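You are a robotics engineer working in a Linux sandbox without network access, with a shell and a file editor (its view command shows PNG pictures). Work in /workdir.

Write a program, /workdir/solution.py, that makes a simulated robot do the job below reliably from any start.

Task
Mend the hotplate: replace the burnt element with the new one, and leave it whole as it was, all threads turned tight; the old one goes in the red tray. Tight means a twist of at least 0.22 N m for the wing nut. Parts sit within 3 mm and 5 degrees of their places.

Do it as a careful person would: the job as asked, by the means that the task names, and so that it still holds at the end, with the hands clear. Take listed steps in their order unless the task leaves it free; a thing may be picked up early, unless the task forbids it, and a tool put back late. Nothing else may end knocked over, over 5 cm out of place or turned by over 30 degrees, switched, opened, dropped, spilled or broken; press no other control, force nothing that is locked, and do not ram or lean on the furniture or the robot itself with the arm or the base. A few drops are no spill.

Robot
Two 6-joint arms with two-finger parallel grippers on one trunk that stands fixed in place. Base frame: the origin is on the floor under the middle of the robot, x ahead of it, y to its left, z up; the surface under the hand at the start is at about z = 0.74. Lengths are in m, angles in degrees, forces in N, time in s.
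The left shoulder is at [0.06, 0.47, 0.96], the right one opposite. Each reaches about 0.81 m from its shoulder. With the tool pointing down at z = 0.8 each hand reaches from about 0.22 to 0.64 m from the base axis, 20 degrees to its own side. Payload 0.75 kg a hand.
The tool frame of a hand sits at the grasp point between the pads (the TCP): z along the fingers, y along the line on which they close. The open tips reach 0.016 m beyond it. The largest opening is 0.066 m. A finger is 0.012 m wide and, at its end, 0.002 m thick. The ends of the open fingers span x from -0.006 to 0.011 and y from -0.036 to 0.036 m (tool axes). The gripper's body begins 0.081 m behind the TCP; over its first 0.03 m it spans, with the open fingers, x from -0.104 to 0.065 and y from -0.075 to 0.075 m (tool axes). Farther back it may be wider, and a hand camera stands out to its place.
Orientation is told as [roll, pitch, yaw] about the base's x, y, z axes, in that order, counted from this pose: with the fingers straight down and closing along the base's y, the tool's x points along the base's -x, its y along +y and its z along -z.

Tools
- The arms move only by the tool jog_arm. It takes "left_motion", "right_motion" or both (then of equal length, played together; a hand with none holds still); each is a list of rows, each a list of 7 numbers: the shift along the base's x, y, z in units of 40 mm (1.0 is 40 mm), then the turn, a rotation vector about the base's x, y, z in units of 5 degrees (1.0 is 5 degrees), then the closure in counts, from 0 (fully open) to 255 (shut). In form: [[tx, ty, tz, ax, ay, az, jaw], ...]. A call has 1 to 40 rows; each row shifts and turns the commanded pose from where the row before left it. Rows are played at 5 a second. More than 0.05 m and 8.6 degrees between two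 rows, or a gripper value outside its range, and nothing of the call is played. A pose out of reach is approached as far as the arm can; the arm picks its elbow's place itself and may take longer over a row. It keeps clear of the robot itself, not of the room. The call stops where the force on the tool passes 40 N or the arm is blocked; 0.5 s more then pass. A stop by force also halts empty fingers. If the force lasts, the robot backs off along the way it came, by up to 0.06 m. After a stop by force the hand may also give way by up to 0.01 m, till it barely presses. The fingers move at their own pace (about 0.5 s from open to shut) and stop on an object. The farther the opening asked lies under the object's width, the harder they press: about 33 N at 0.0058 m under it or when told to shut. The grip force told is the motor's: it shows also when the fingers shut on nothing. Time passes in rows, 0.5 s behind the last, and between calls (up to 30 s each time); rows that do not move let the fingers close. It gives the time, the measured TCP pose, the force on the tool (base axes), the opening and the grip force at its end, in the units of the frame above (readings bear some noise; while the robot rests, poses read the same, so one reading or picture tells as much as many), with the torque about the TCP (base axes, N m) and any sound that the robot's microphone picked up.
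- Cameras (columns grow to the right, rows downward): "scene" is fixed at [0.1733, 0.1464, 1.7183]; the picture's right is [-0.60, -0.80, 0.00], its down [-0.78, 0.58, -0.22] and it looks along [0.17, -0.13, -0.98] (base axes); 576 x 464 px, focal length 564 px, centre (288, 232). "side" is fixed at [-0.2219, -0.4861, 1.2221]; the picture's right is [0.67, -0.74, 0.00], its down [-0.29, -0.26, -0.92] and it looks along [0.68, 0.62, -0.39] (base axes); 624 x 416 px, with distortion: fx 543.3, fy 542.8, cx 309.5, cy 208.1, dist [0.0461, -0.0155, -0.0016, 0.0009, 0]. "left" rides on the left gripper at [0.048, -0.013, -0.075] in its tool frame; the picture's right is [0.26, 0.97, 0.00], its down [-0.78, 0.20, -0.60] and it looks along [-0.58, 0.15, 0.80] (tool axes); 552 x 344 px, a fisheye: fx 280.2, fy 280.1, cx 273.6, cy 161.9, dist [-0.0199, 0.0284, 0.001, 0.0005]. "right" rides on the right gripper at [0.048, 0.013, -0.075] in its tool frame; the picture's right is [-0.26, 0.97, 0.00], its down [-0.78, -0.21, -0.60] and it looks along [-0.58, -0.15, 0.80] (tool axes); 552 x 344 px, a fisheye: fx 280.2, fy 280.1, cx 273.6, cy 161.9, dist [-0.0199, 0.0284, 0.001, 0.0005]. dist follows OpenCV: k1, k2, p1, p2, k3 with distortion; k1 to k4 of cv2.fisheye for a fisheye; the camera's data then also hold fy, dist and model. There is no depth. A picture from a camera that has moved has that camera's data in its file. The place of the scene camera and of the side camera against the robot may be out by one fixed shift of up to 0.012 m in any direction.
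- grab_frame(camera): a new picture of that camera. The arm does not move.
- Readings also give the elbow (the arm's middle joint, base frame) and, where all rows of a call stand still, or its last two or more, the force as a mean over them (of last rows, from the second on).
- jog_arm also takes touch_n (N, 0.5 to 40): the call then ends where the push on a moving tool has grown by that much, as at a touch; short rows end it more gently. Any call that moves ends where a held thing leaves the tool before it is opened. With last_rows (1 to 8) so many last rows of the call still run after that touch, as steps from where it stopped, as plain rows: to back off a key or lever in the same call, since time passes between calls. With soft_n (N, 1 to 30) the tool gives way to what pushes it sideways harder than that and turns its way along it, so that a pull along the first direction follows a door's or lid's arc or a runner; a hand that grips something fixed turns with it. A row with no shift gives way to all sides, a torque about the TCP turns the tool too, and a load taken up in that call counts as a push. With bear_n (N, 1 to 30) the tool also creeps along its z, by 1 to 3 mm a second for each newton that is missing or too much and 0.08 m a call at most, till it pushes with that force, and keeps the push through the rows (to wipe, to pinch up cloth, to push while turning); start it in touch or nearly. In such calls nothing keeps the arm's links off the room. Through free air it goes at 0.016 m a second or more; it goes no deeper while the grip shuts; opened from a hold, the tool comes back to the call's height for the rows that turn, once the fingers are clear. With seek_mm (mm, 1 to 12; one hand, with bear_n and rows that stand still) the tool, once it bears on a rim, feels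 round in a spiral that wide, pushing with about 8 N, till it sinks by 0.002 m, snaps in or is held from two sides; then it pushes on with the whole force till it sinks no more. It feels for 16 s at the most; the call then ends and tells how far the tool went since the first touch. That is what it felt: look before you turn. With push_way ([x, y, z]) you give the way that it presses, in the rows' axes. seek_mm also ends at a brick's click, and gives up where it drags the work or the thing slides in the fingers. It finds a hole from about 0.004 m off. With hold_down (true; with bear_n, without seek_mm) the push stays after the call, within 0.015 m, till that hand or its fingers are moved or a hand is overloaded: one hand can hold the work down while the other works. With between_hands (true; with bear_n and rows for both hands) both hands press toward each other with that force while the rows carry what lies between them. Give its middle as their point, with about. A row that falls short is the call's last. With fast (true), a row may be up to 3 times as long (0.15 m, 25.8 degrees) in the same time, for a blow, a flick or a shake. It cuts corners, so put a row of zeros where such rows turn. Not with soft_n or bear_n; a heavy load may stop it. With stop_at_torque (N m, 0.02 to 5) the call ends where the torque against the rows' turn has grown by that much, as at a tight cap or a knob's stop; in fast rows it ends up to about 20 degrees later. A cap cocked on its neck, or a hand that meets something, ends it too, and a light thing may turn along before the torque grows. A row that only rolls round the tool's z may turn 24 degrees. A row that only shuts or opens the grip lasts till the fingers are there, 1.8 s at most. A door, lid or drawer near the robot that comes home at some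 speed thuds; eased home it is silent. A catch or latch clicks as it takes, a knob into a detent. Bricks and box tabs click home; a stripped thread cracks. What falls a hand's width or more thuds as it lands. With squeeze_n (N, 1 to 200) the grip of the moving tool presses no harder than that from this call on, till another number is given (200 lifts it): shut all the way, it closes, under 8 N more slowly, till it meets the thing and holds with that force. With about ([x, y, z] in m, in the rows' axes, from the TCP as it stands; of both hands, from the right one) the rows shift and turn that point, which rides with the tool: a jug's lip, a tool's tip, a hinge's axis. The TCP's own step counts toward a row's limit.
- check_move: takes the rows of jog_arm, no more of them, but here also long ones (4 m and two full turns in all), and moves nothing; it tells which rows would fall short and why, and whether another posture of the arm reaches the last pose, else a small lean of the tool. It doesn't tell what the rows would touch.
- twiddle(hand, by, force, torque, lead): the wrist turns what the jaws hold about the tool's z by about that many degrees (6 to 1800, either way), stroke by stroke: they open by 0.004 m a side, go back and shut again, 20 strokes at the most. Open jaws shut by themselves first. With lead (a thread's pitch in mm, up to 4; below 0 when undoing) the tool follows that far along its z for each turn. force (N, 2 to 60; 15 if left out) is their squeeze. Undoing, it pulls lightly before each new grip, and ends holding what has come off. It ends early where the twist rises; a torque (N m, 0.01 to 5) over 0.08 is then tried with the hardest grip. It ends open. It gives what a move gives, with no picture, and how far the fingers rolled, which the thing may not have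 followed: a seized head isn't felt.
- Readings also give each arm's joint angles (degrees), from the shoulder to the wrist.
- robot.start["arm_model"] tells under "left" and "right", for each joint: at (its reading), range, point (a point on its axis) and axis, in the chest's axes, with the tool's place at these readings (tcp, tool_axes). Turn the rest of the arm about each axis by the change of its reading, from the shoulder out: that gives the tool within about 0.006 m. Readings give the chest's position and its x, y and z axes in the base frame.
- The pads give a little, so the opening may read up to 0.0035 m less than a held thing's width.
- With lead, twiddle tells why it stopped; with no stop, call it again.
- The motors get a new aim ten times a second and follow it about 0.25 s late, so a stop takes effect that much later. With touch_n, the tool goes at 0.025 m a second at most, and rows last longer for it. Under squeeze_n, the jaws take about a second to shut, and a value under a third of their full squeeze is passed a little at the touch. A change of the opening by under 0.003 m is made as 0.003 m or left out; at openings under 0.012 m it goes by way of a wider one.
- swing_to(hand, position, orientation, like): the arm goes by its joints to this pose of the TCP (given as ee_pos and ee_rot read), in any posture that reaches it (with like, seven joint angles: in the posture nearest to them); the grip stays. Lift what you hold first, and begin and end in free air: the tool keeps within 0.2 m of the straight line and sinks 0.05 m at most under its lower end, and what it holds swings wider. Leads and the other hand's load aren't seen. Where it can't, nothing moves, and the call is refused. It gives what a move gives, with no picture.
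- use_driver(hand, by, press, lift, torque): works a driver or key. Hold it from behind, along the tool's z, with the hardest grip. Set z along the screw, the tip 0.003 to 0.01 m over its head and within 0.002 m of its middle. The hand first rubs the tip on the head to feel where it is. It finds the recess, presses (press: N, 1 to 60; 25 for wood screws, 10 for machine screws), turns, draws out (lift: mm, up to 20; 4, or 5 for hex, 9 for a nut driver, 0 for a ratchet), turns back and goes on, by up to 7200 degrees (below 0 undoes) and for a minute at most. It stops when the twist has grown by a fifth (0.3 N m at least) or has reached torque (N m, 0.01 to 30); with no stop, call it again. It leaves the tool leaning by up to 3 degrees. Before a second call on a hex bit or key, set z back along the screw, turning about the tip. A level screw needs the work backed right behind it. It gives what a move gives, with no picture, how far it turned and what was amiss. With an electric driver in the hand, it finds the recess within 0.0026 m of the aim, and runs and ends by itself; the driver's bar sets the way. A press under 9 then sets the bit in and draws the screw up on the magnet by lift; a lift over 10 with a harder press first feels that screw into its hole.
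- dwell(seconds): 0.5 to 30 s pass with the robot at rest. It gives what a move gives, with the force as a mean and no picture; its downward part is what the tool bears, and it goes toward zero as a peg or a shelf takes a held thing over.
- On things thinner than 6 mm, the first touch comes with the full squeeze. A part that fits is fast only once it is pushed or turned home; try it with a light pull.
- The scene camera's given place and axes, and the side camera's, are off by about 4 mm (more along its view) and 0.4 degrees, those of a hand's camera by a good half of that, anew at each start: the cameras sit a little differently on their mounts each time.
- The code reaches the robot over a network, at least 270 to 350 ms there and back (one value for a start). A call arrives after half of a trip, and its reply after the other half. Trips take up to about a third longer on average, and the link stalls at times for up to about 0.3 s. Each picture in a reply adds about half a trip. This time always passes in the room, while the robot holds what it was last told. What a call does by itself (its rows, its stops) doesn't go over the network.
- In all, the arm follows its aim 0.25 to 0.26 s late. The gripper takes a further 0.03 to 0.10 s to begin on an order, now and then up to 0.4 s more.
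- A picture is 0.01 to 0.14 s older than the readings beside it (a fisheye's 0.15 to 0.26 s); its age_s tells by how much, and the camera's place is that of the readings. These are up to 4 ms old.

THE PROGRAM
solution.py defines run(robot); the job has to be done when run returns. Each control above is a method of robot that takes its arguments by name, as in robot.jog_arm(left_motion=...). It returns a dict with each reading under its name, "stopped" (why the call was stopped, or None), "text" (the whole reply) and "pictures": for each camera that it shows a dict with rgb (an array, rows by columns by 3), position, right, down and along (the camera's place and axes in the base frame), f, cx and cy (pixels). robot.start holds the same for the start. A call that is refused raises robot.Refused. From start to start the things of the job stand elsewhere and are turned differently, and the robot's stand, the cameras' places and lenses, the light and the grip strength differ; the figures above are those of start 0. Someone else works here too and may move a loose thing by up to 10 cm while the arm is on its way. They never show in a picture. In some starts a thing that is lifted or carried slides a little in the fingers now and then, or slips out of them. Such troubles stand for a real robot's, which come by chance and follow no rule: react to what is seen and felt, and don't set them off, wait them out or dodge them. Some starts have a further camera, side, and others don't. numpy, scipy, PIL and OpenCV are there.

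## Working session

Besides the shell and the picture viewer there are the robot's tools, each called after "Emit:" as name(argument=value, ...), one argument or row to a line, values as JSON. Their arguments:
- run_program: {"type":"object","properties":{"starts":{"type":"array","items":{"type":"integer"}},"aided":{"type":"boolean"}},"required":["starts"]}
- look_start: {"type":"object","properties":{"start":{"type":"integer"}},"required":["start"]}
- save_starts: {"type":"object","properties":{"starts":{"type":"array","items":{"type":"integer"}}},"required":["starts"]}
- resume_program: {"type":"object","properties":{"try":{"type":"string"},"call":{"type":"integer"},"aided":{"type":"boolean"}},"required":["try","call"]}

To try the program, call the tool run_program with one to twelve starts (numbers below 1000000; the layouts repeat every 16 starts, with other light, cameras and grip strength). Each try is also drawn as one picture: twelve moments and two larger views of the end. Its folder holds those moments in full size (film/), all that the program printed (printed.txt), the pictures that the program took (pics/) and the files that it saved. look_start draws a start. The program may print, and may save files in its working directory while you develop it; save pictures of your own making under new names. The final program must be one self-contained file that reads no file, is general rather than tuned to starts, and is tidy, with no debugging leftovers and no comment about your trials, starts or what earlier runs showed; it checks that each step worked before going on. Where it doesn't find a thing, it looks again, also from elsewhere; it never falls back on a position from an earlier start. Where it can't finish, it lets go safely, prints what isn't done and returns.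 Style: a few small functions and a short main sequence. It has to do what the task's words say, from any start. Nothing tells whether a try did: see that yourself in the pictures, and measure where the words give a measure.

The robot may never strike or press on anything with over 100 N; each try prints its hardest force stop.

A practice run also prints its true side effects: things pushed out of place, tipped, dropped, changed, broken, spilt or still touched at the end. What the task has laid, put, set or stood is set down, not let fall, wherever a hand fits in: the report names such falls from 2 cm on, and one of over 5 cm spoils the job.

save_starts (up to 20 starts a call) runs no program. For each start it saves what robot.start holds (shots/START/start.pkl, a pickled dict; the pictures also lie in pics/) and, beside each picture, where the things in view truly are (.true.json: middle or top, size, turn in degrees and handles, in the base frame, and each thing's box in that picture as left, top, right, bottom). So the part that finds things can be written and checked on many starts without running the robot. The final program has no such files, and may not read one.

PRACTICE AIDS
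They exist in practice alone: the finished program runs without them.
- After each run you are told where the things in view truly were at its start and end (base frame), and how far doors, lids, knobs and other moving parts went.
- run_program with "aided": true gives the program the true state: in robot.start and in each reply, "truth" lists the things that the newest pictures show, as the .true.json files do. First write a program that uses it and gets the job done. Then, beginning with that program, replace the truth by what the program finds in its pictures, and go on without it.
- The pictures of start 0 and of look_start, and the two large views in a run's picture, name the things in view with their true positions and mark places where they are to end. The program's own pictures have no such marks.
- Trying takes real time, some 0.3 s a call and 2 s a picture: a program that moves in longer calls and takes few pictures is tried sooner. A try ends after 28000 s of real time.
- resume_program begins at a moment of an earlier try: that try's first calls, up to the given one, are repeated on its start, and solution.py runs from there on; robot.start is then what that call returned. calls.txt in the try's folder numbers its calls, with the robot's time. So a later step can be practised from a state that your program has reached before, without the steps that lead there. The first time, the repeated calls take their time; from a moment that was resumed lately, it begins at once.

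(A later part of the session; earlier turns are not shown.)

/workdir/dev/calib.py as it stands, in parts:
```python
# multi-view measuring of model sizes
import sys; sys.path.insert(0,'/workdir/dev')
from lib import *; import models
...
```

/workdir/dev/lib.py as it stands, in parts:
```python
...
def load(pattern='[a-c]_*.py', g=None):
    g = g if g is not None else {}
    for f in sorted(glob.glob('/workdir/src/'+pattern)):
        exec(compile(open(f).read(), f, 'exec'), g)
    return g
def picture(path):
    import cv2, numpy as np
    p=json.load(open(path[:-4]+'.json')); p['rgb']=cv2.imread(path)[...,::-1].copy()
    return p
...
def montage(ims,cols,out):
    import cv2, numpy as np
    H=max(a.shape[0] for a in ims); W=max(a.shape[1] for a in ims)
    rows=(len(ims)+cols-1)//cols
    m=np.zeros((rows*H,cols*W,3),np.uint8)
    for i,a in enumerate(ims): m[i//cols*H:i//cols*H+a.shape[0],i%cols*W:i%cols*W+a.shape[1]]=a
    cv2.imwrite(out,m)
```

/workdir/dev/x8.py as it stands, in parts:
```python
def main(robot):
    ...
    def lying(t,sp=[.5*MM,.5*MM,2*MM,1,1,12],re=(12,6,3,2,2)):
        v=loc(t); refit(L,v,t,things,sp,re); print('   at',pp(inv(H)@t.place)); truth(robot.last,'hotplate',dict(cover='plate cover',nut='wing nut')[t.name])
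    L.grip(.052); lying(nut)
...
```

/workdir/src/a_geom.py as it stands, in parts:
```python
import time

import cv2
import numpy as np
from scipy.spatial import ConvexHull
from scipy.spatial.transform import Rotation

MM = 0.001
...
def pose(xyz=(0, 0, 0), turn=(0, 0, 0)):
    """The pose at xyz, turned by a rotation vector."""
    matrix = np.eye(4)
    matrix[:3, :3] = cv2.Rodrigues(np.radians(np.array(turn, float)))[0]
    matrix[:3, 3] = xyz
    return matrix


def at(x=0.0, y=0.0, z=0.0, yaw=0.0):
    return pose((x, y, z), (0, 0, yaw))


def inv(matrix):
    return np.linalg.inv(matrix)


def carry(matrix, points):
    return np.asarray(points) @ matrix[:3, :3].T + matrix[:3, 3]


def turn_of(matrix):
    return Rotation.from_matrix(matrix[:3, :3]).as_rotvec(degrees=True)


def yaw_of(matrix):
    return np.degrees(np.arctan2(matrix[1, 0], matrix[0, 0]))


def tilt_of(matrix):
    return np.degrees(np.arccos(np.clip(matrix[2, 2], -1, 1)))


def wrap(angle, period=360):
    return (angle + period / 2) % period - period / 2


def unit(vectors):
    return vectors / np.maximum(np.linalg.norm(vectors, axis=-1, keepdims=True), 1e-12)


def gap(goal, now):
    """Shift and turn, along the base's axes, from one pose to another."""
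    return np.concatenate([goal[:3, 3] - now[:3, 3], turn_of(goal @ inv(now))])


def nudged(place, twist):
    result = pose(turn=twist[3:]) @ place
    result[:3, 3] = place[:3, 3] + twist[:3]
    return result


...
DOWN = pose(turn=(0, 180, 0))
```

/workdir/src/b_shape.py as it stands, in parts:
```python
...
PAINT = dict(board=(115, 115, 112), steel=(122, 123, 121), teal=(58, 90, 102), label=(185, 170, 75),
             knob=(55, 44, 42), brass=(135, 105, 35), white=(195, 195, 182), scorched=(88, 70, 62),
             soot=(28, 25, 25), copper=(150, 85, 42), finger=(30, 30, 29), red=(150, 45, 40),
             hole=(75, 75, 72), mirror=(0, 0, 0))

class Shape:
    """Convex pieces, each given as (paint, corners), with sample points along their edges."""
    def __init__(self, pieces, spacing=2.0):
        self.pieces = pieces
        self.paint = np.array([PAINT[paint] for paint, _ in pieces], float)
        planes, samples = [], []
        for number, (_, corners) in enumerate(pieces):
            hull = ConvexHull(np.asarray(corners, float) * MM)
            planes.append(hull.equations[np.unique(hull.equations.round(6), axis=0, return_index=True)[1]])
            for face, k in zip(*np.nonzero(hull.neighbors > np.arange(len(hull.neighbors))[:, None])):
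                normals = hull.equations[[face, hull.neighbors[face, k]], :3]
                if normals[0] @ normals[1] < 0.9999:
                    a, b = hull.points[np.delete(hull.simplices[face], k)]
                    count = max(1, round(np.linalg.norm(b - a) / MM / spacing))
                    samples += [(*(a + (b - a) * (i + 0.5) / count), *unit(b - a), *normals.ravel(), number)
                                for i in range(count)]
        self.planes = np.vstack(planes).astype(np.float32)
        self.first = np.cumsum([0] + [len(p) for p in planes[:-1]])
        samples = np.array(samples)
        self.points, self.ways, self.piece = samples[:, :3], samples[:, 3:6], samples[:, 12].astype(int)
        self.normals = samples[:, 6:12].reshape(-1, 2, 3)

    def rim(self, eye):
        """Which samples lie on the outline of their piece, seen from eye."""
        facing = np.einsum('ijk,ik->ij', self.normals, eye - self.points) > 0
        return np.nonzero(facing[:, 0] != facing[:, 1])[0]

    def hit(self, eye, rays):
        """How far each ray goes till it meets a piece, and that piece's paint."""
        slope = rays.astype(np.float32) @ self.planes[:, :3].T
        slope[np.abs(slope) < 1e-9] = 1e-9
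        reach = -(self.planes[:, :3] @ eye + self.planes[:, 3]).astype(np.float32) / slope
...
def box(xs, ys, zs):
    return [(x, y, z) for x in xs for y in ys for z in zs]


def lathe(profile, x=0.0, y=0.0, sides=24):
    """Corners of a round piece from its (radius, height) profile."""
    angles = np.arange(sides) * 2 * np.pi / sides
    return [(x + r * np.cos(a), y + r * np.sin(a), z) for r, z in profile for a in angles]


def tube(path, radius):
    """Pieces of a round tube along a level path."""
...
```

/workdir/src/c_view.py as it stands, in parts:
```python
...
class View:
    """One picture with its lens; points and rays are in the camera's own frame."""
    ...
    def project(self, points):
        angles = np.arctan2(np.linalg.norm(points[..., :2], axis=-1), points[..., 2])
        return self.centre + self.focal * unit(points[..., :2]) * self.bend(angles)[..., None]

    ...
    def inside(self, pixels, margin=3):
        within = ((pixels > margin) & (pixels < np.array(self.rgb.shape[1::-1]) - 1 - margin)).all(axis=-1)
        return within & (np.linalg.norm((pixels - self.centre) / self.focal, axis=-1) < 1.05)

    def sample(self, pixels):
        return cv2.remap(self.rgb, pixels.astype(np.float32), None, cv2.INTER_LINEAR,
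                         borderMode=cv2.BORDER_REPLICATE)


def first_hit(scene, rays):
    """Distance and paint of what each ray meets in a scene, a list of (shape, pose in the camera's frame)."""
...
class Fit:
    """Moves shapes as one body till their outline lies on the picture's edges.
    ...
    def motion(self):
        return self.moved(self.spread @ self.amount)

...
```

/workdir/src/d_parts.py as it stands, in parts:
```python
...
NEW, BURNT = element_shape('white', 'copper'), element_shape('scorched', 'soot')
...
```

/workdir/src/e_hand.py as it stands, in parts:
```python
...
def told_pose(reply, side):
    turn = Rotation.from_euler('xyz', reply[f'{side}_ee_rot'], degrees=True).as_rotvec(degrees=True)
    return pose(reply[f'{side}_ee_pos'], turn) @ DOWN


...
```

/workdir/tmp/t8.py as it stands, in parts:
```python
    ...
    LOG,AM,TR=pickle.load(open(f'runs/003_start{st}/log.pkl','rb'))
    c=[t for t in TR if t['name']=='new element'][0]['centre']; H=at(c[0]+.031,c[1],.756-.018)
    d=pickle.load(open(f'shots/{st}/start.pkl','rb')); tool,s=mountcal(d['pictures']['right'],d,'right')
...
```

View /tmp/a.png

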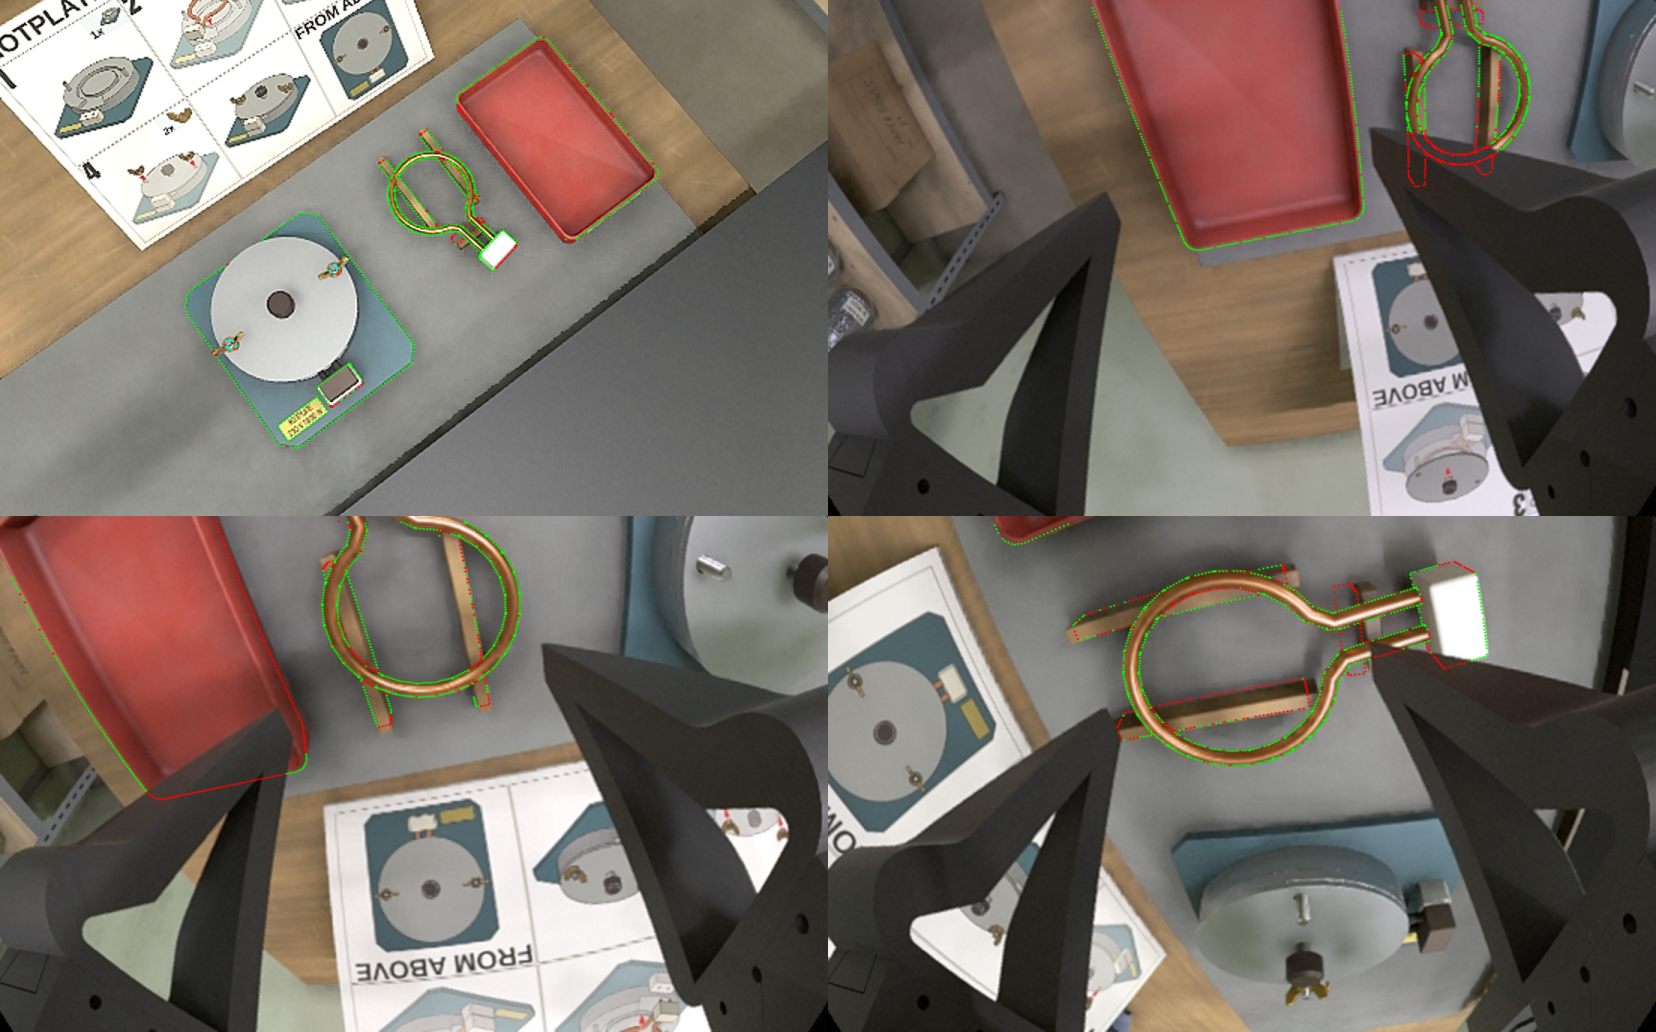

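```bash
cd /workdir && cat > /tmp/t2.py <<'E'
import sys; sys.path.insert(0,'/workdir/dev')
from lib import *
import cv2, numpy as np, json
g=load('[a-d]_*.py'); globals().update(g)
ims=[]
for s in range(16):
    v=View(picture(f'shots/{s}/pics/000_scene.png')); T={t['name']:t for t in json.load(open(f'shots/{s}/pics/000_scene.true.json'))['things']}
    c=T['repair board']['centre']; H=at(c[0]+.04,c[1],.752)
    X,Y=np.meshgrid(np.arange(.2,-.24,-.002),np.arange(.12,-.47,-.002),indexing='ij')
    P=carry(inv(v.told)@H,np.stack([X,Y,0*X+.012],-1))
    im=np.clip(v.sample(v.project(P)),0,255).astype(np.uint8)[...,::-1].copy()
    for xs,ys in (((-20,80),(-194,-186)),((-20,80),(-254,-246)),((-49,-41),(-240,-200)),((-215,135),(-440,440))):
        cv2.rectangle(im,(int((120-ys[0])/2),int((200-xs[0])/2)),(int((120-ys[1])/2),int((200-xs[1])/2)),(0,255,0),1)
    cv2.putText(im,f"{s} {c[0]+.04:.2f},{c[1]:.2f}",(3,14),0,.5,(0,0,255),2)
    ims.append(im); print(s,[(k,T[k].get('centre'),T[k]['yaw'],T[k].get('tilt')) for k in ('new element','red tray','hotplate','hotplate leaflet') if k in T])
montage(ims,4,'/tmp/a.png')
E
python3 /tmp/t2.py
```

```text
0 [('new element', [0.373, -0.037, 0.774], -80.0, 0), ('red tray', [0.37, -0.187, 0.767], -90.0, 0), ('hotplate', [0.37, 0.18, 0.783], -90.0, 0), ('hotplate leaflet', [0.648, 0.064, 0.873], -91.0, 0)]
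1 [('new element', [0.389, -0.09, 0.774], -90.0, 0), ('red tray', [0.37, -0.237, 0.767], -90.0, 0), ('hotplate', [0.37, 0.13, 0.783], -90.0, 0), ('hotplate leaflet', [0.677, 0.077, 0.873], -94.0, 0)]
2 [('new element', [0.355, 0.017, 0.774], -74.0, 0), ('red tray', [0.37, -0.137, 0.767], -90.0, 0), ('hotplate', [0.37, 0.23, 0.783], -90.0, 0), ('hotplate leaflet', [0.667, 0.219, 0.873], -91.0, 0)]
3 [('new element', [0.389, -0.04, 0.774], -90.0, 0), ('red tray', [0.37, -0.187, 0.767], -90.0, 0), ('hotplate', [0.37, 0.18, 0.783], -90.0, 0), ('hotplate leaflet', [0.66, 0.099, 0.873], -92.0, 0)]
4 [('new element', [0.389, -0.09, 0.774], -90.0, 0), ('red tray', [0.37, -0.237, 0.767], -90.0, 0), ('hotplate', [0.37, 0.13, 0.783], -90.0, 0)]
5 [('new element', [0.333, -0.061, 0.764], -7.0, 5), ('red tray', [0.42, -0.237, 0.767], -90.0, 0), ('hotplate', [0.42, 0.13, 0.783], -90.0, 0)]
6 [('new element', [0.471, -0.05, 0.771], 104.0, 16), ('red tray', [0.42, -0.237, 0.767], -90.0, 0), ('hotplate', [0.42, 0.13, 0.783], -90.0, 0), ('hotplate leaflet', [0.711, 0.135, 0.873], -87.0, 0)]
7 [('new element', [0.387, -0.053, 0.771], -78.0, 15), ('red tray', [0.37, -0.237, 0.767], -90.0, 0), ('hotplate', [0.37, 0.13, 0.783], -90.0, 0), ('hotplate leaflet', [0.647, 0.114, 0.873], -96.0, 0)]
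8 [('new element', [0.496, 0.011, 0.77], -86.0, 15), ('red tray', [0.47, -0.187, 0.767], -90.0, 0), ('hotplate', [0.47, 0.18, 0.783], -90.0, 0), ('hotplate leaflet', [0.767, 0.13, 0.873], -102.0, 0)]
9 [('new element', [0.439, -0.14, 0.774], -90.0, 0), ('red tray', [0.42, -0.287, 0.767], -90.0, 0), ('hotplate', [0.42, 0.08, 0.783], -90.0, 0)]
10 [('new element', [0.353, -0.092, 0.77], -77.0, 13), ('red tray', [0.42, -0.287, 0.767], -90.0, 0), ('hotplate', [0.42, 0.08, 0.783], -90.0, 0), ('hotplate leaflet', [0.688, -0.023, 0.873], -89.0, 0)]
11 [('new element', [0.389, -0.19, 0.774], -90.0, 0), ('red tray', [0.37, -0.337, 0.767], -90.0, 0), ('hotplate', [0.37, 0.03, 0.783], -90.0, 0), ('hotplate leaflet', [0.662, -0.021, 0.873], -93.0, 0)]
12 [('new element', [0.498, -0.012, 0.774], 175.0, 3), ('red tray', [0.47, -0.187, 0.767], -90.0, 0), ('hotplate', [0.47, 0.18, 0.783], -90.0, 0), ('hotplate leaflet', [0.747, 0.098, 0.873], -89.0, 0)]
13 [('new element', [0.389, -0.14, 0.774], -90.0, 0), ('red tray', [0.37, -0.287, 0.767], -90.0, 0), ('hotplate', [0.37, 0.08, 0.783], -90.0, 0), ('hotplate leaflet', [0.669, 0.06, 0.873], -94.0, 0)]
14 [('new element', [0.439, 0.01, 0.774], -90.0, 0), ('red tray', [0.42, -0.137, 0.767], -90.0, 0), ('hotplate', [0.42, 0.23, 0.783], -90.0, 0)]
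15 [('new element', [0.342, -0.097, 0.772], -94.0, 2), ('red tray', [0.42, -0.237, 0.767], -90.0, 0), ('hotplate', [0.42, 0.13, 0.783], -90.0, 0), ('hotplate leaflet', [0.697, 0.055, 0.873], -89.0, 0)]
```

View /tmp/a.png

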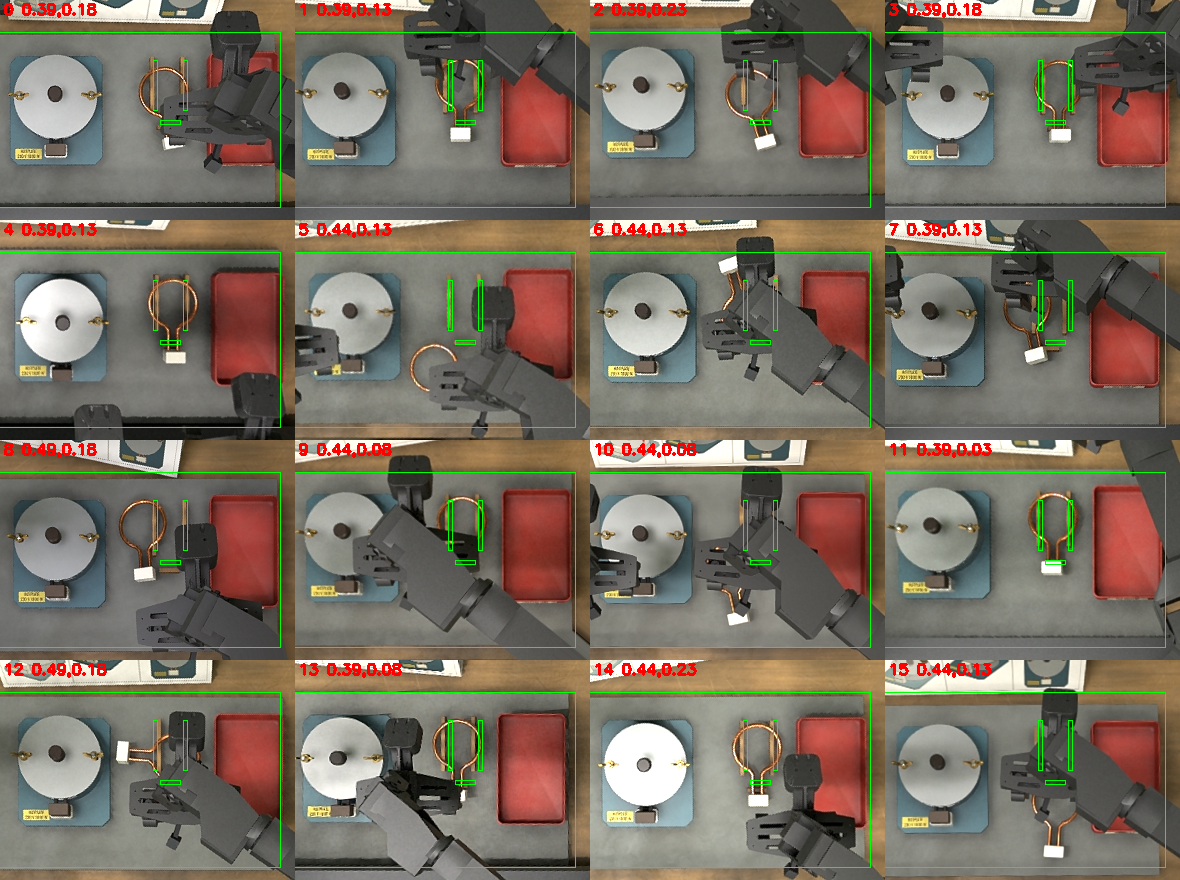

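```bash
cd /workdir && cat > /tmp/t3.py <<'E'
import sys; sys.path.insert(0,'/workdir/dev')
from lib import *
import cv2, numpy as np, json, pickle, os
g=load('[a-e]_*.py'); globals().update(g)
BOXES=[box((-22,21),(-57,57),(-70,-42)),box((-35,35),(-75,75),(-170,-81)),box((-135,-35),(-35,35),(-140,-81)),box((35,68),(-30,30),(-110,-68))]
ims=[]
for s,cam,side in ((0,'side','right'),(0,'side','left'),(14,'scene','right'),(8,'scene','right'),(2,'side','right'),(5,'side','right'),(6,'side','right'),(1,'side','right'),(3,'side','right')):
    f=f'shots/{s}/pics/000_{cam}.png'
    if not os.path.exists(f): continue
    v=View(picture(f)); st=pickle.load(open(f'shots/{s}/start.pkl','rb')); T=told_pose(st,side)
    im=cv2.resize((255*np.clip(v.rgb[...,::-1]/255,0,1)**.6).astype(np.uint8),None,fx=2,fy=2,interpolation=cv2.INTER_CUBIC)
    for b in BOXES:
        p=2*v.project(carry(inv(v.told)@T,np.array(b)*MM))
        for i in range(8):
            for k in (1,2,4):
                if not i&k: cv2.line(im,tuple(p[i].astype(int)),tuple(p[i|k].astype(int)),(0,255,0),1)
    c=(2*v.project(carry(inv(v.told)@T,np.array([-.02,0,-.09])))).astype(int)
    ims.append(cv2.getRectSubPix(im,(400,400),(float(c[0]),float(c[1]))))
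montage(ims[:6],3,'/tmp/a.png')
E
python3 /tmp/t3.py; ls shots/*/pics/000_side.png | tr '\n' ' '
```

```text
shots/0/pics/000_side.png shots/1/pics/000_side.png shots/10/pics/000_side.png shots/11/pics/000_side.png shots/12/pics/000_side.png shots/13/pics/000_side.png shots/14/pics/000_side.png shots/15/pics/000_side.png shots/2/pics/000_side.png shots/3/pics/000_side.png shots/4/pics/000_side.png shots/5/pics/000_side.png shots/6/pics/000_side.png shots/7/pics/000_side.png shots/8/pics/000_side.png shots/9/pics/000_side.png 
```

View /tmp/a.png

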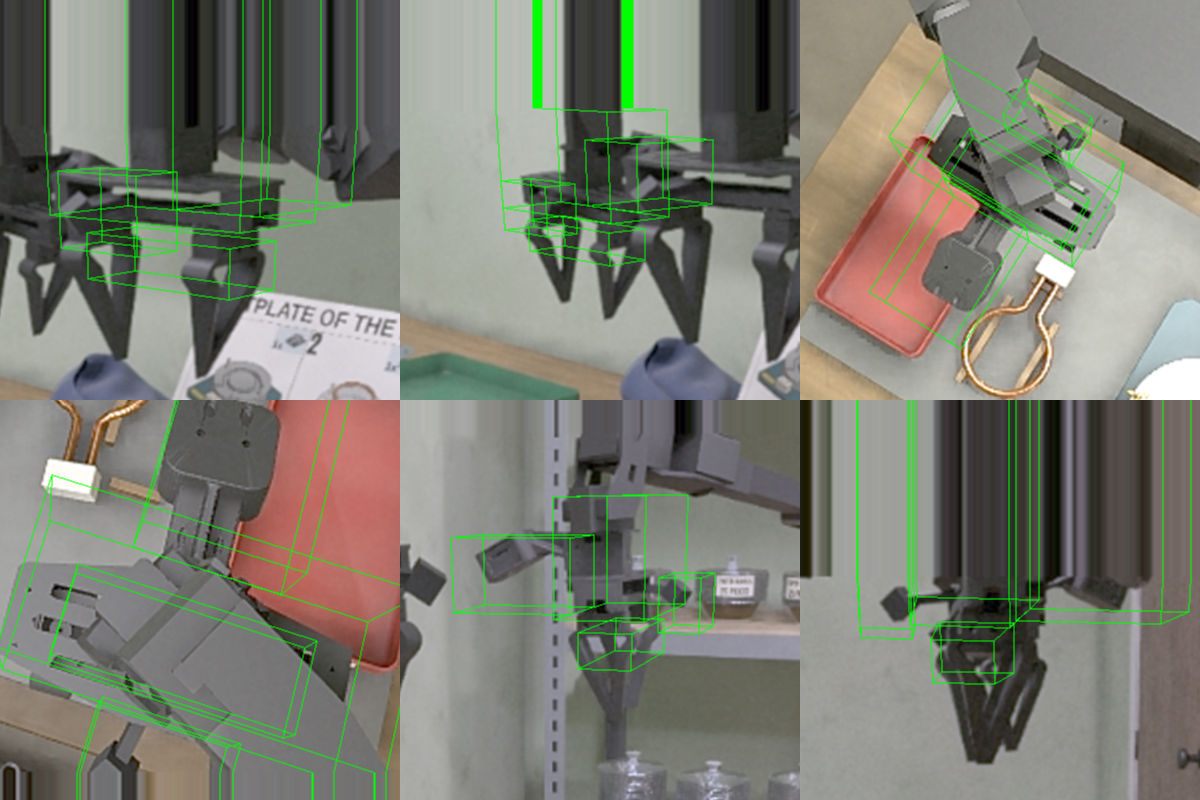

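```bash
cd /workdir && python3 - <<'E'
import pickle, numpy as np
np.set_printoptions(precision=2,suppress=True,linewidth=200)
log,_,_=pickle.load(open('runs/011_start0/log.pkl','rb'))
for i,(n,kw,r) in enumerate(log[12:32],374):
    rows=np.array(kw.get('left_motion',[[0]*7]))
    print(i,n,len(rows),rows[:,:6].sum(0)*([40]*3+[5]*3),r.get('left_joint angles'),[l for l in r['text'].split('\n') if 'short' in l or 'row' in l or 'limit' in l])
E
```

```text
374 jog_arm 4 [0. 0. 0. 0. 0. 0.] [31.7, 23.3, 0.0, 106.9, 4.1, 52.3, -99.3] []
375 grab_frame 1 [0 0 0 0 0 0] None []
376 jog_arm 32 [   0.      0.      0.     -7.59   -7.95 -179.66] [32.0, 23.3, 0.0, 106.9, 3.2, 52.3, -175.1] ['left hand out of reach, approached as far as the arm can: row 14 (row 14: joint 6 at its end (1 is at the shoulder); short by 0.001 m and 5.0 degrees)']
377 jog_arm 12 [  0.     0.     0.     7.59   7.95 179.66] [31.9, 23.3, 0.0, 106.1, 5.3, 52.7, 2.2] []
378 grab_frame 1 [0 0 0 0 0 0] None []
379 jog_arm 23 [ -0.9    3.6   -3.1    7.46   8.24 174.47] [31.6, 23.3, 0.0, 107.7, 4.3, 51.1, 174.7] []
380 jog_arm 3 [-0.2  -1.2  -3.6   6.72 -1.66 -0.5 ] [31.6, 23.3, 0.0, 107.7, 3.9, 51.4, 174.9] ['left hand out of reach, approached as far as the arm can: row 1 (row 1: joint 6 at its end (1 is at the shoulder); short by 0.004 m and 6.0 degrees)']
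381 jog_arm 3 [-0.5  -1.1  -0.8   0.37  0.13 -0.75] [31.8, 23.2, 0.0, 107.5, 3.4, 51.6, 174.9] []
382 jog_arm 3 [-0.4  -1.1  -0.9   0.36  0.12 -0.75] [32.1, 23.2, 0.0, 107.3, 3.0, 51.6, 175.0] []
383 jog_arm 3 [-0.4  -0.9  -0.8   0.34  0.11 -0.73] [32.2, 23.3, 0.0, 106.9, 3.0, 52.1, 174.5] []
384 jog_arm 3 [ 0.1  -0.5   0.5   0.02  0.08 -0.37] [32.3, 23.3, 0.0, 106.7, 3.0, 52.3, 174.4] []
385 jog_arm 3 [ 0.    0.   -0.1  -0.    0.02 -0.06] [32.3, 23.4, 0.0, 106.7, 3.0, 52.4, 174.4] []
386 jog_arm 3 [ 0.  0.  0.  0.  0. -0.] [32.3, 23.4, 0.0, 106.6, 3.0, 52.4, 174.4] []
387 jog_arm 3 [ 0.  0.  0.  0.  0. -0.] [32.3, 23.4, 0.0, 106.6, 3.0, 52.4, 174.4] []
388 jog_arm 4 [0. 0. 0. 0. 0. 0.] [32.4, 23.5, 0.0, 106.4, 2.5, 52.5, 174.0] []
389 grab_frame 1 [0 0 0 0 0 0] None []
390 jog_arm 32 [   0.      0.      0.     -3.76   16.12 -179.24] [34.5, 27.7, 0.0, 99.5, -1.4, 63.2, 85.3] ['stopped in row 17 (left hand): the torque grew by the amount asked; the commanded pose is now the measured one']
391 jog_arm 3 [ 0.    0.    0.   -0.06  0.27 -2.99] [34.5, 27.7, 0.0, 99.5, -1.5, 63.2, 84.2] []
392 grab_frame 1 [0 0 0 0 0 0] None []
393 jog_arm 3 [ 0.    0.    0.   -0.06  0.27 -2.99] [34.6, 27.7, 0.0, 99.5, -1.8, 63.2, 81.5] []
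```

```bash
cd /workdir
cat > /tmp/t1.py <<'E'
import sys; sys.path.insert(0,'/workdir/dev')
from lib import *
import cv2, numpy as np
g=load('[a-d]_*.py'); globals().update(g)
PAINT['wood']=(150,115,72)
def slab(xs,ys,zs,r):
    return [p for x in xs for y in ys for p in lathe([(r,z) for z in zs],x-np.sign(x-np.mean(xs))*r,y-np.sign(y-np.mean(ys))*r,12)]
TRAY=Shape([('red',slab((-110,110),(-67.5,67.5),(27,30),10)+slab((-104,104),(-61.5,61.5),(0,),8))])
H=at(.39,.18,.752); T=H@at(-.02,-.367,0); ims=[]
for n in (515,517):
    v=View(picture(f'/workdir/runs/011_start0/pics/{n}_right.png')); cam=inv(v.told)
    N=at(.374,-.037,.774-.0352,9)@at(.031)
    fit=Fit(v,[(NEW,cam@N)],[],cam@H@at(0,-.25,0),[.01,.01,.01,3,3,3],(40,30,20,12,6,3,2),np.array([-.3,-.6,-.1,-.1,1,-.5]))
    cam=fit.motion@cam; print(fit.share)
    X,Y=np.meshgrid(np.arange(.11,-.09,-.0005),np.arange(-.15,-.29,-.0005),indexing='ij')
    for z in (.016,):
        im=np.clip(v.sample(v.project(carry(cam@H@at(.001),np.stack([X,Y,0*X+z],-1)))),0,255).astype(np.uint8)[...,::-1].copy()
        for x in range(-80,101,20): cv2.line(im,(0,(110-x)*2),(10,(110-x)*2),(0,255,0)); cv2.putText(im,str(x),(12,(110-x)*2+4),0,.35,(0,255,0))
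        for xs,ys in (((-24,82),(-194,-186)),((-24,82),(-254,-246)),((-60,-52),(-242,-198))):
            cv2.rectangle(im,((-150-ys[0])*2,(110-xs[0])*2),((-150-ys[1])*2,(110-xs[1])*2),(0,255,0),1)
        ims.append(cv2.resize(im,None,fx=1.5,fy=1.5))
montage(ims,2,'/tmp/a.png')
E
python3 /tmp/t1.py; python3 - <<'E'
import pickle
st=pickle.load(open('/workdir/shots/0/start.pkl','rb')); print(st['arm_model']['left']['range']); print(st['text'][:1500])
E
```

```text
0.8596491228070176
0.8449612403100775
[[-175.0, 175.0], [-104.0, 70.0], [0.0, 0.0], [2.0, 178.0], [-175.0, 175.0], [-105.0, 126.0], [-175.0, 175.0]]
t: 0.0
left_ee_pos: [0.4555, 0.3104, 1.0108]
left_ee_rot: [0.3, 0.6, -0.1]
left_contact_force: [-0.2, -0.5, -0.5]
left_moment: [-0.05, 0.02, 0.0]
left_grip_width: 0.0659
left_gripper_force: 0.1
left_joint angles: [22.0, 13.9, 0.0, 81.2, -0.1, 85.6, 21.9]
left_elbow: [0.18, 0.421, 1.237]
right_ee_pos: [0.287, -0.0404, 1.0617]
right_ee_rot: [-0.7, 0.4, 0.1]
right_contact_force: [0.4, 0.6, 0.1]
right_moment: [0.04, 0.02, -0.02]
right_grip_width: 0.0659
right_gripper_force: 0.2
right_joint angles: [62.1, 28.6, 0.0, 48.6, 0.0, 103.6, 62.0]
right_elbow: [0.1521, -0.2969, 1.1951]
chest position: [0.0, 0.0002, 0.9601]
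chest axes: [[1.0, 0.0, 0.0], [0.0, 1.0, 0.0], [0.0, 0.0, 1.0]]
```

View /tmp/a.png

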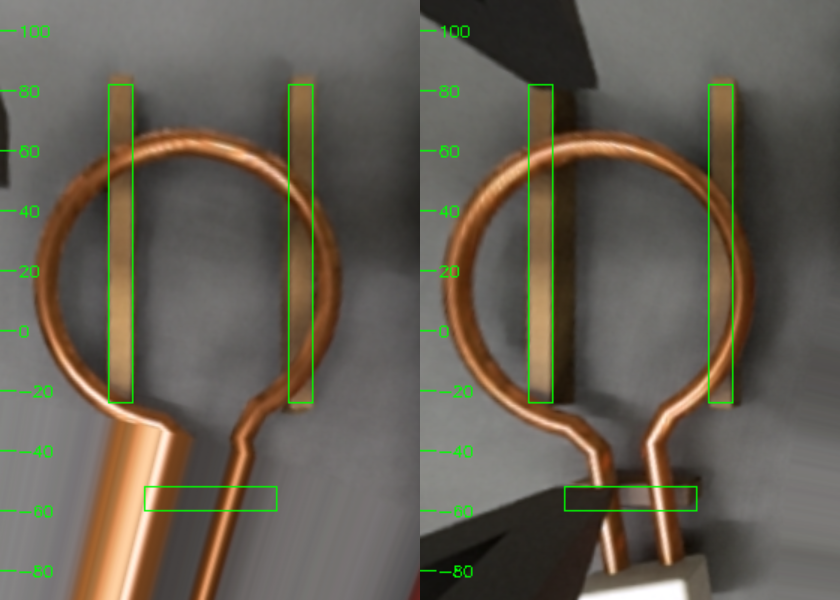

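```bash
cd /workdir && cp -r src src_old1 && python3 - <<'E'
import re
s=open('src/a_geom.py').read()
s=s.replace('''import time

import cv2
import numpy as np
from scipy.spatial import ConvexHull
''','''"""Mends the hotplate: nuts and cover off, burnt element into the tray, new one in, cover and nuts on again."""
from collections import namedtuple

import cv2
import numpy as np
from scipy.optimize import linprog
from scipy.spatial import ConvexHull
''')
s=s.replace('''def carry(matrix, points):
    return np.asarray(points) @ matrix[:3, :3].T + matrix[:3, 3]
''','''def carry(matrix, points):
    return np.asarray(points) @ matrix[:3, :3].T + matrix[:3, 3]


def carry_each(matrices, points):
    return points @ matrices[:, :3, :3].transpose(0, 2, 1) + matrices[:, None, :3, 3]
''')
s=s.replace('''    return np.degrees(np.arctan2(matrix[1, 0], matrix[0, 0]))''','''    return np.degrees(np.arctan2(matrix[..., 1, 0], matrix[..., 0, 0]))''')
s=s.replace('''np.clip(matrix[2, 2], -1, 1)''','''np.clip(matrix[..., 2, 2], -1, 1)''')
s=s.replace('''def nudged(''','''def near(one, other, distance, angle):
    twist = gap(one, other)
    return np.linalg.norm(twist[:3]) < distance and np.linalg.norm(twist[3:]) < angle


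def nudged(''')
open('src/a_geom.py','w').write(s)
s=open('src/b_shape.py').read()
s=s.replace("hole=(75, 75, 72), mirror=(0, 0, 0))","hole=(75, 75, 72), wood=(150, 115, 72), mirror=(0, 0, 0))")
s=s.replace("        self.pieces = pieces\n","        self.pieces = [np.asarray(corners, float) * MM for _, corners in pieces]\n")
s=s.replace('''        for number, (_, corners) in enumerate(pieces):
            hull = ConvexHull(np.asarray(corners, float) * MM)''','''        for number, corners in enumerate(self.pieces):
            hull = ConvexHull(corners)''')
s=s.replace('''        self.normals = samples[:, 6:12].reshape(-1, 2, 3)
''','''        self.normals = samples[:, 6:12].reshape(-1, 2, 3)
        self.sketch = self.spread_out(80)

    def spread_out(self, count):
        """So many of the samples, as far apart as can be."""
        chosen, apart = [], np.linalg.norm(self.points - self.points.mean(axis=0), axis=1)
        for _ in range(count):
            chosen.append(self.points[apart.argmax()])
            apart = np.minimum(apart, np.linalg.norm(self.points - chosen[-1], axis=1))
        return np.array(chosen)
''')
open('src/b_shape.py','w').write(s)
E
cat > src/d_parts.py <<'E'


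# ---------------------------------------------------------------- the parts
# The hotplate's frame stands on the board under the cover's middle, with the socket toward -x.
# Cover, elements and board are drawn where they belong in that frame; nuts and tray have theirs at their feet.

TABLE_TOP, BOARD_TOP = 0.740, 0.752
STUD_Y = (68 * MM, -68 * MM)
COVER_TOP, THREAD_TOP, PITCH = 43 * MM, 50.7 * MM, 1.25 * MM
TRAY_ON_BOARD = at(-20 * MM, -367 * MM)


def element_shape(plug_paint, tube_paint):
    arc = np.radians(np.linspace(-159.5, 159.5, 25))
    leg = [(-92, 9.1), (-54, 9.1), (-51, 10)]
    path = [(x, -y) for x, y in leg] + [(46.4 * np.cos(a), 46.4 * np.sin(a)) for a in arc] + leg[::-1]
    return Shape([(plug_paint, box((-113.2, -91.8), (-18.7, 18.7), (30, 52.3)))]
                 + [('mirror', lathe([(2, 18), (2, 30)], -102.5, y, sides=6)) for y in (-9, 9)]
                 + [(tube_paint, piece) for piece in tube([(x, y, 34) for x, y in path], 3.85)], 1.5)


def tray_shape():
    def posts(radius, z):
        return [(np.sign(np.cos(corner)) * 100 + radius * np.cos(corner + a),
                 np.sign(np.sin(corner)) * 57.5 + radius * np.sin(corner + a), z)
                for corner in np.radians([45, 135, 225, 315]) for a in np.radians([-45, 0, 45])]

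    wall = np.stack([posts(4, 0), posts(10, 27), posts(10, 30), posts(7, 30), posts(2, 4)], axis=1)
    return Shape([('red', posts(4, 0) + posts(4, 4))]
                 + [('red', np.vstack(pair)) for pair in zip(wall, np.roll(wall, 1, axis=0))])


BASE = Shape([('teal', box((-128, 88), (-77.3, 77.3), (0, 8)) + box((-113.3, 73.3), (-92, 92), (0, 8))),
              ('label', box((-116.3, -96), (29, 81.2), (8, 8.3))),
              ('white', box((-115, -90), (-21.6, 21.6), (8, 30))),
              ('mirror', lathe([(80, 8), (80, 38)], sides=48))]
             + [('steel', lathe([(4, 38), (4, 59), (2.5, 62)], y=y / MM, sides=16)) for y in STUD_Y])
COVER = Shape([('steel', lathe([(79.8, 38), (79.8, 42.6)], sides=72)),
               ('mirror', lathe([(6.5, 43), (6.5, 54)], sides=12)),
               ('knob', lathe([(13.9, 54), (13.9, 69.2), (10.8, 72.5)]))]
              + [('hole', lathe([(4.8, 42.6), (4.8, 42.7)], y=y / MM, sides=32)) for y in STUD_Y])
WING = [(7, 0.5), (18.4, 10.3), (18.8, 20.7), (12.3, 21), (7, 12.3)]
NUT = Shape([('brass', lathe([(7.9, 0), (7.9, 9.8)]))]
            + [('brass', [(x, side * y, z) for y, z in WING for x in (-1.6, 1.6)]) for side in (-1, 1)], 1.0)
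NEW, BURNT, TRAY = element_shape('white', 'copper'), element_shape('scorched', 'soot'), tray_shape()
BOARD = Shape([('board', box((-215, 135), (-440, 440), (-12, 0))), ('wood', box((-58, -50), (-242, -198), (0, 16)))]
              + [('wood', box((-25, 85), (y - 4, y + 4), (0, 16))) for y in (-190, -250)])
LEAFLET_ROOM = Shape([('mirror', box((140 + 14 * k, 400), (-440, 440), (0, 40 * (k + 1)))) for k in range(7)], 50)
FINGER = Shape([('finger', box((-1.5, 8.4), (0, 1.75), (16,)) + box((-21.9, 20.2), (5.5, 26), (-42,)))])
KNUCKLE = Shape([('mirror', box((-26, 25), (3, 31), (-70, -37)))])
GRIPPER_BODY = Shape([('mirror', box((-35, 35), (-75, 75), (-170, -81))),
                      ('mirror', box((-115, -35), (-28, 28), (-140, -88))),
                      ('mirror', box((35, 66), (-30, 30), (-100, -62)))], 10)

Grip = namedtuple('Grip', 'tool width bother')
PAD = at(z=-9 * MM)  # the tool frame, seen from the middle of the pads
LEANS = (0, 4, -4, 8, -8, 13, -13, 19, -19, 26, -26, 34, -34)


def grips(x, z, width, yaws):
    """Ways to hold a thing with the pads at (x, 0, z) of its frame; yaws tells how much bother each yaw is."""
    return [Grip(at(x * MM, 0, z * MM, yaw) @ pose(turn=(0, lean, 0)) @ DOWN @ PAD, width * MM,
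                 bother + (lean / 10) ** 2) for yaw, bother in yaws.items() for lean in LEANS]


ELEMENT_GRIPS = grips(-102.5, 41, 37.4, {0: 0, 180: 3}) + grips(-102.5, 47, 21.4, {90: 4, -90: 4})
COVER_GRIPS = grips(0, 60, 27.4, {0: 0, 180: 0, 30: 2, -30: 2, 150: 2, -150: 2})
NUT_GRIPS = grips(0, 13, 37.0, {0: 0, 180: 0})


class Thing:
    """Something on the bench. It rides with what it is on, a hand or another thing.

    period is the turn after which it looks the same; depth is how far it rises from its seat till it is free,
    and effort the most force that this or the way back may take.
    """

    def __init__(self, name, shape, period=360, ways=(), depth=0.0, effort=8):
        self.name, self.shape, self.period, self.grips = name, shape, period, ways
        self.depth, self.effort = depth, effort
        self.on = self.local = self.seat = None

    @property
    def place(self):
        return self.on.place @ self.local if self.on else self.local

    def set(self, place, on):
        self.on, self.local = on, inv(on.place) @ place if on else place


class Relief:
    """The height of some things over a grid on the table, each thing widened by a margin."""
    CELL, CORNER, SIZE = 2 * MM, np.array([0.0, -0.9]), (450, 900)

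    def __init__(self, things, margin=0.0):
        self.top = np.full(self.SIZE, TABLE_TOP, np.float32)
        pieces = [carry(thing.place, corners) for thing in things for corners in thing.shape.pieces]
        for corners in sorted(pieces, key=lambda corners: corners[:, 2].max()):
            cv2.fillConvexPoly(self.top, cv2.convexHull(self.cells(corners)[:, ::-1].copy()), corners[:, 2].max())
        disc = cv2.getStructuringElement(cv2.MORPH_ELLIPSE, (2 * round(margin / self.CELL) + 1,) * 2)
        self.bare = cv2.erode(np.uint8(np.abs(self.top - BOARD_TOP) < MM), disc) > 0
        self.top = cv2.dilate(self.top, disc)

    def cells(self, points):
        cells = np.rint((points[..., :2] - self.CORNER) / self.CELL)
        return np.clip(cells, 0, np.array(self.SIZE) - 1).astype(np.int32)

    def read(self, layer, points):
        cells = self.cells(points)
        return layer[cells[..., 0], cells[..., 1]]

    def dip(self, points):
        """How deep the deepest of these points lies in the things."""
        return (self.read(self.top, points) - points[..., 2]).max(axis=-1)

    def rested(self, shape, place):
        """Where a shape comes to rest if it is lowered from above this place."""
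        points = carry(place, np.vstack([shape.points[::5], *shape.pieces]))
        middle = carry(place, shape.sketch.mean(axis=0))
        levers = np.column_stack([np.ones(len(points)), points[:, 1] - middle[1], middle[0] - points[:, 0]])
        rise, *tilt = linprog([1, 0, 0], -levers, points[:, 2] - self.read(self.top, points),
                              bounds=[(None, None), (-0.35, 0.35), (-0.35, 0.35)]).x
        return pose(middle + (0, 0, rise), np.degrees([*tilt, 0])) @ pose(-middle) @ place
E
cat > src/c_wsearch.py <<'E'


def hues(colours):
    """Colours as two hues and a brightness, counted from the board's."""
    logs = np.log(np.asarray(colours, np.float32) + 12) - np.log(np.array(PAINT['board'], np.float32) + 12)
    return np.stack([logs[..., 0] - logs[..., 1], logs[..., 2] - logs[..., 1], 0.3 * logs.mean(axis=-1)], axis=-1)


def likeness(colours, paint):
    """How much colours look like a paint rather than the board, from 0 to 1."""
    seen, wanted = hues(colours), hues(paint)
    along = seen @ wanted / (wanted @ wanted)
    aside = np.linalg.norm(seen - along[..., None] * wanted, axis=-1)
    return np.clip(1.5 * along - 0.25, 0, 1) * np.exp(-(aside / (0.06 + 0.25 * np.linalg.norm(wanted))) ** 2)


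def stencils(shape, place, cell):
    """For each telling paint of a shape: its height, and a top view that is positive on it and negative around it."""
    count = int(np.abs(carry(place, shape.points)[:, :2]).max() * 1.2 / cell) + 6
    grid = np.stack(np.meshgrid(*[np.arange(-count, count + 1) * cell] * 2, [-20.0], indexing='ij'), -1)[:, :, 0]
    depth, paints = first_hit([(shape, at(z=-20) @ place)], unit(grid.reshape(-1, 3)))
    heights = (20 - depth * 20 / np.linalg.norm(grid, axis=-1).ravel()).reshape(grid.shape[:2])
    for paint in np.unique(paints[paints.any(axis=1)], axis=0):
        mask = np.float32((paints == paint).all(axis=1).reshape(heights.shape))
        if np.linalg.norm(hues(paint)) > 0.11 and mask.sum() > 12:
            around = cv2.dilate(mask, np.ones((7, 7))) - cv2.dilate(mask, np.ones((3, 3)))
            weight = mask.sum() ** 0.3
            yield paint, np.median(heights[mask > 0]), weight * (mask / mask.sum() - 0.8 * around / around.sum())


def search(view, camera, shape, lying, period, count=4, cell=2.5 * MM):
    """Likely places of a shape in a picture, best first; lying is its pose when it lies at the base frame's axis."""
    ground = np.stack(np.meshgrid(np.arange(0.08, 0.72, cell), np.arange(-0.6, 0.75, cell), [0.0], indexing='ij'),
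                      axis=-1)[:, :, 0]
    yaws = np.arange(0, period, 8)
    scores = np.zeros((len(yaws), *ground.shape[:2]), np.float32)
    for paint, height, stencil in stencils(shape, lying, cell):
        pixels = view.project(carry(camera, ground + (0, 0, height)))
        layer = np.float32(likeness(view.sample(pixels), paint) * view.inside(pixels))
        for score, yaw in zip(scores, yaws):
            turn = cv2.getRotationMatrix2D((len(stencil) // 2,) * 2, yaw, 1)
            score += cv2.filter2D(layer, -1, cv2.warpAffine(stencil, turn, stencil.shape))
    for _ in range(count):
        k, i, j = np.unravel_index(scores.argmax(), scores.shape)
        yield at(*ground[i, j], yaws[k]) @ lying
        scores[np.abs(wrap(yaws - yaws[k], period)) < 30, max(i - 8, 0):i + 9, max(j - 8, 0):j + 9] = -1
E
cat > /tmp/t4.py <<'E'
import sys,time; sys.path.insert(0,'/workdir/dev')
from lib import *
import cv2, numpy as np, json
t=time.time(); g=load('[a-d]_*.py'); globals().update(g); print('load',time.time()-t)
flat=Relief([]); flat.top[:]=BOARD_TOP
for sh in (NEW,COVER,NUT,TRAY,BASE): 
    l=flat.rested(sh,at(.4,0,.8)); print(l[:3,3].round(4),turn_of(l).round(2))
for s in range(16):
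  for camn in ('scene',):
    v=View(picture(f'shots/{s}/pics/000_{camn}.png')); T={t['name']:t for t in json.load(open(f'shots/{s}/pics/000_{camn}.true.json'))['things']}
    out=[]
    for name,sh,per,off in (('hotplate',BASE,360,-.02),('red tray',TRAY,180,0),('new element',NEW,360,-.031)):
        if name not in T: continue
        t=time.time()
        lying=at(-.4)@flat.rested(sh,at(.4,0,.8))
        c=list(search(v,inv(v.told),sh,lying,per))
        d=[(round(np.linalg.norm((p@at(off))[:2,3]-T[name]['centre'][:2])*1000),round(wrap(yaw_of(p)-90-T[name]['yaw'],per))) for p in c]
        out.append(f'{name} {d[:2]} {time.time()-t:.1f}s')
    print(s,camn,*out)
E
python3 /tmp/t4.py
```

```text
load 0.7885022163391113
[0.3969 0.     0.7258] [0.   4.77 0.  ]
[0.4   0.    0.714] [0. 0. 0.]
[0.4   0.    0.752] [0. 0. 0.]
[0.4   0.    0.752] [0. 0. 0.]
[0.4   0.    0.752] [0. 0. 0.]
0 scene hotplate [(8, 0), (13, -8)] 1.1s red tray [(5, 0), (33, -4)] 0.3s new element [(269, -114), (292, -114)] 0.7s
1 scene hotplate [(12, 0), (18, -16)] 1.0s red tray [(4, 0), (23, 0)] 0.3s new element [(10, 0), (145, -176)] 0.7s
2 scene hotplate [(18, 0), (18, -8)] 1.0s red tray [(20, 0), (3, 0)] 0.3s new element [(18, 0), (127, -176)] 0.8s
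3 scene hotplate [(5, 0), (26, -8)] 1.0s red tray [(15, 0), (35, 0)] 0.2s new element [(8, 0), (193, -104)] 0.8s
4 scene hotplate [(8, 0), (46, 24)] 1.1s red tray [(11, 0), (27, 0)] 0.3s new element [(5, 0), (140, -176)] 0.8s
5 scene hotplate [(10, 0), (286, 96)] 1.1s red tray [(15, 0), (38, 0)] 0.3s new element [(353, -171), (332, 173)] 0.8s
6 scene hotplate [(8, 0), (17, -8)] 1.0s red tray [(11, 0), (33, 0)] 0.3s new element [(7, 6), (147, -170)] 0.8s
7 scene hotplate [(15, 0), (17, -16)] 1.1s red tray [(19, 0), (41, 0)] 0.3s new element [(13, -4), (144, -180)] 0.7s
8 scene hotplate [(4, 0), (20, -8)] 0.8s red tray [(3, 0), (23, 0)] 0.3s new element [(8, -4), (152, -180)] 0.8s
9 scene hotplate [(11, 0), (17, -16)] 1.1s red tray [(13, 0), (35, 0)] 0.3s new element [(265, -72), (246, -88)] 0.8s
10 scene hotplate [(11, 0), (14, -176)] 1.1s red tray [(8, 0), (30, 0)] 0.3s new element [(325, -93), (308, -109)] 0.9s
11 scene hotplate [(16, 0), (17, -8)] 1.0s red tray [(20, 0), (5, 0)] 0.3s new element [(13, 0), (133, 176)] 0.7s
12 scene hotplate [(8, 0), (46, 96)] 1.0s red tray [(12, 0), (29, 0)] 0.2s new element [(7, -1), (237, 15)] 0.5s
13 scene hotplate [(13, 0), (218, 104)] 1.0s red tray [(17, 0), (30, 0)] 0.3s new element [(196, -88), (213, -72)] 0.8s
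14 scene hotplate [(285, 96), (307, 88)] 1.1s red tray [(5, 0), (18, 0)] 0.3s new element [(7, 0), (253, -88)] 0.8s
15 scene hotplate [(16, 0), (27, -8)] 1.1s red tray [(11, 0), (46, 88)] 0.3s new element [(14, -4), (159, -180)] 0.8s
```

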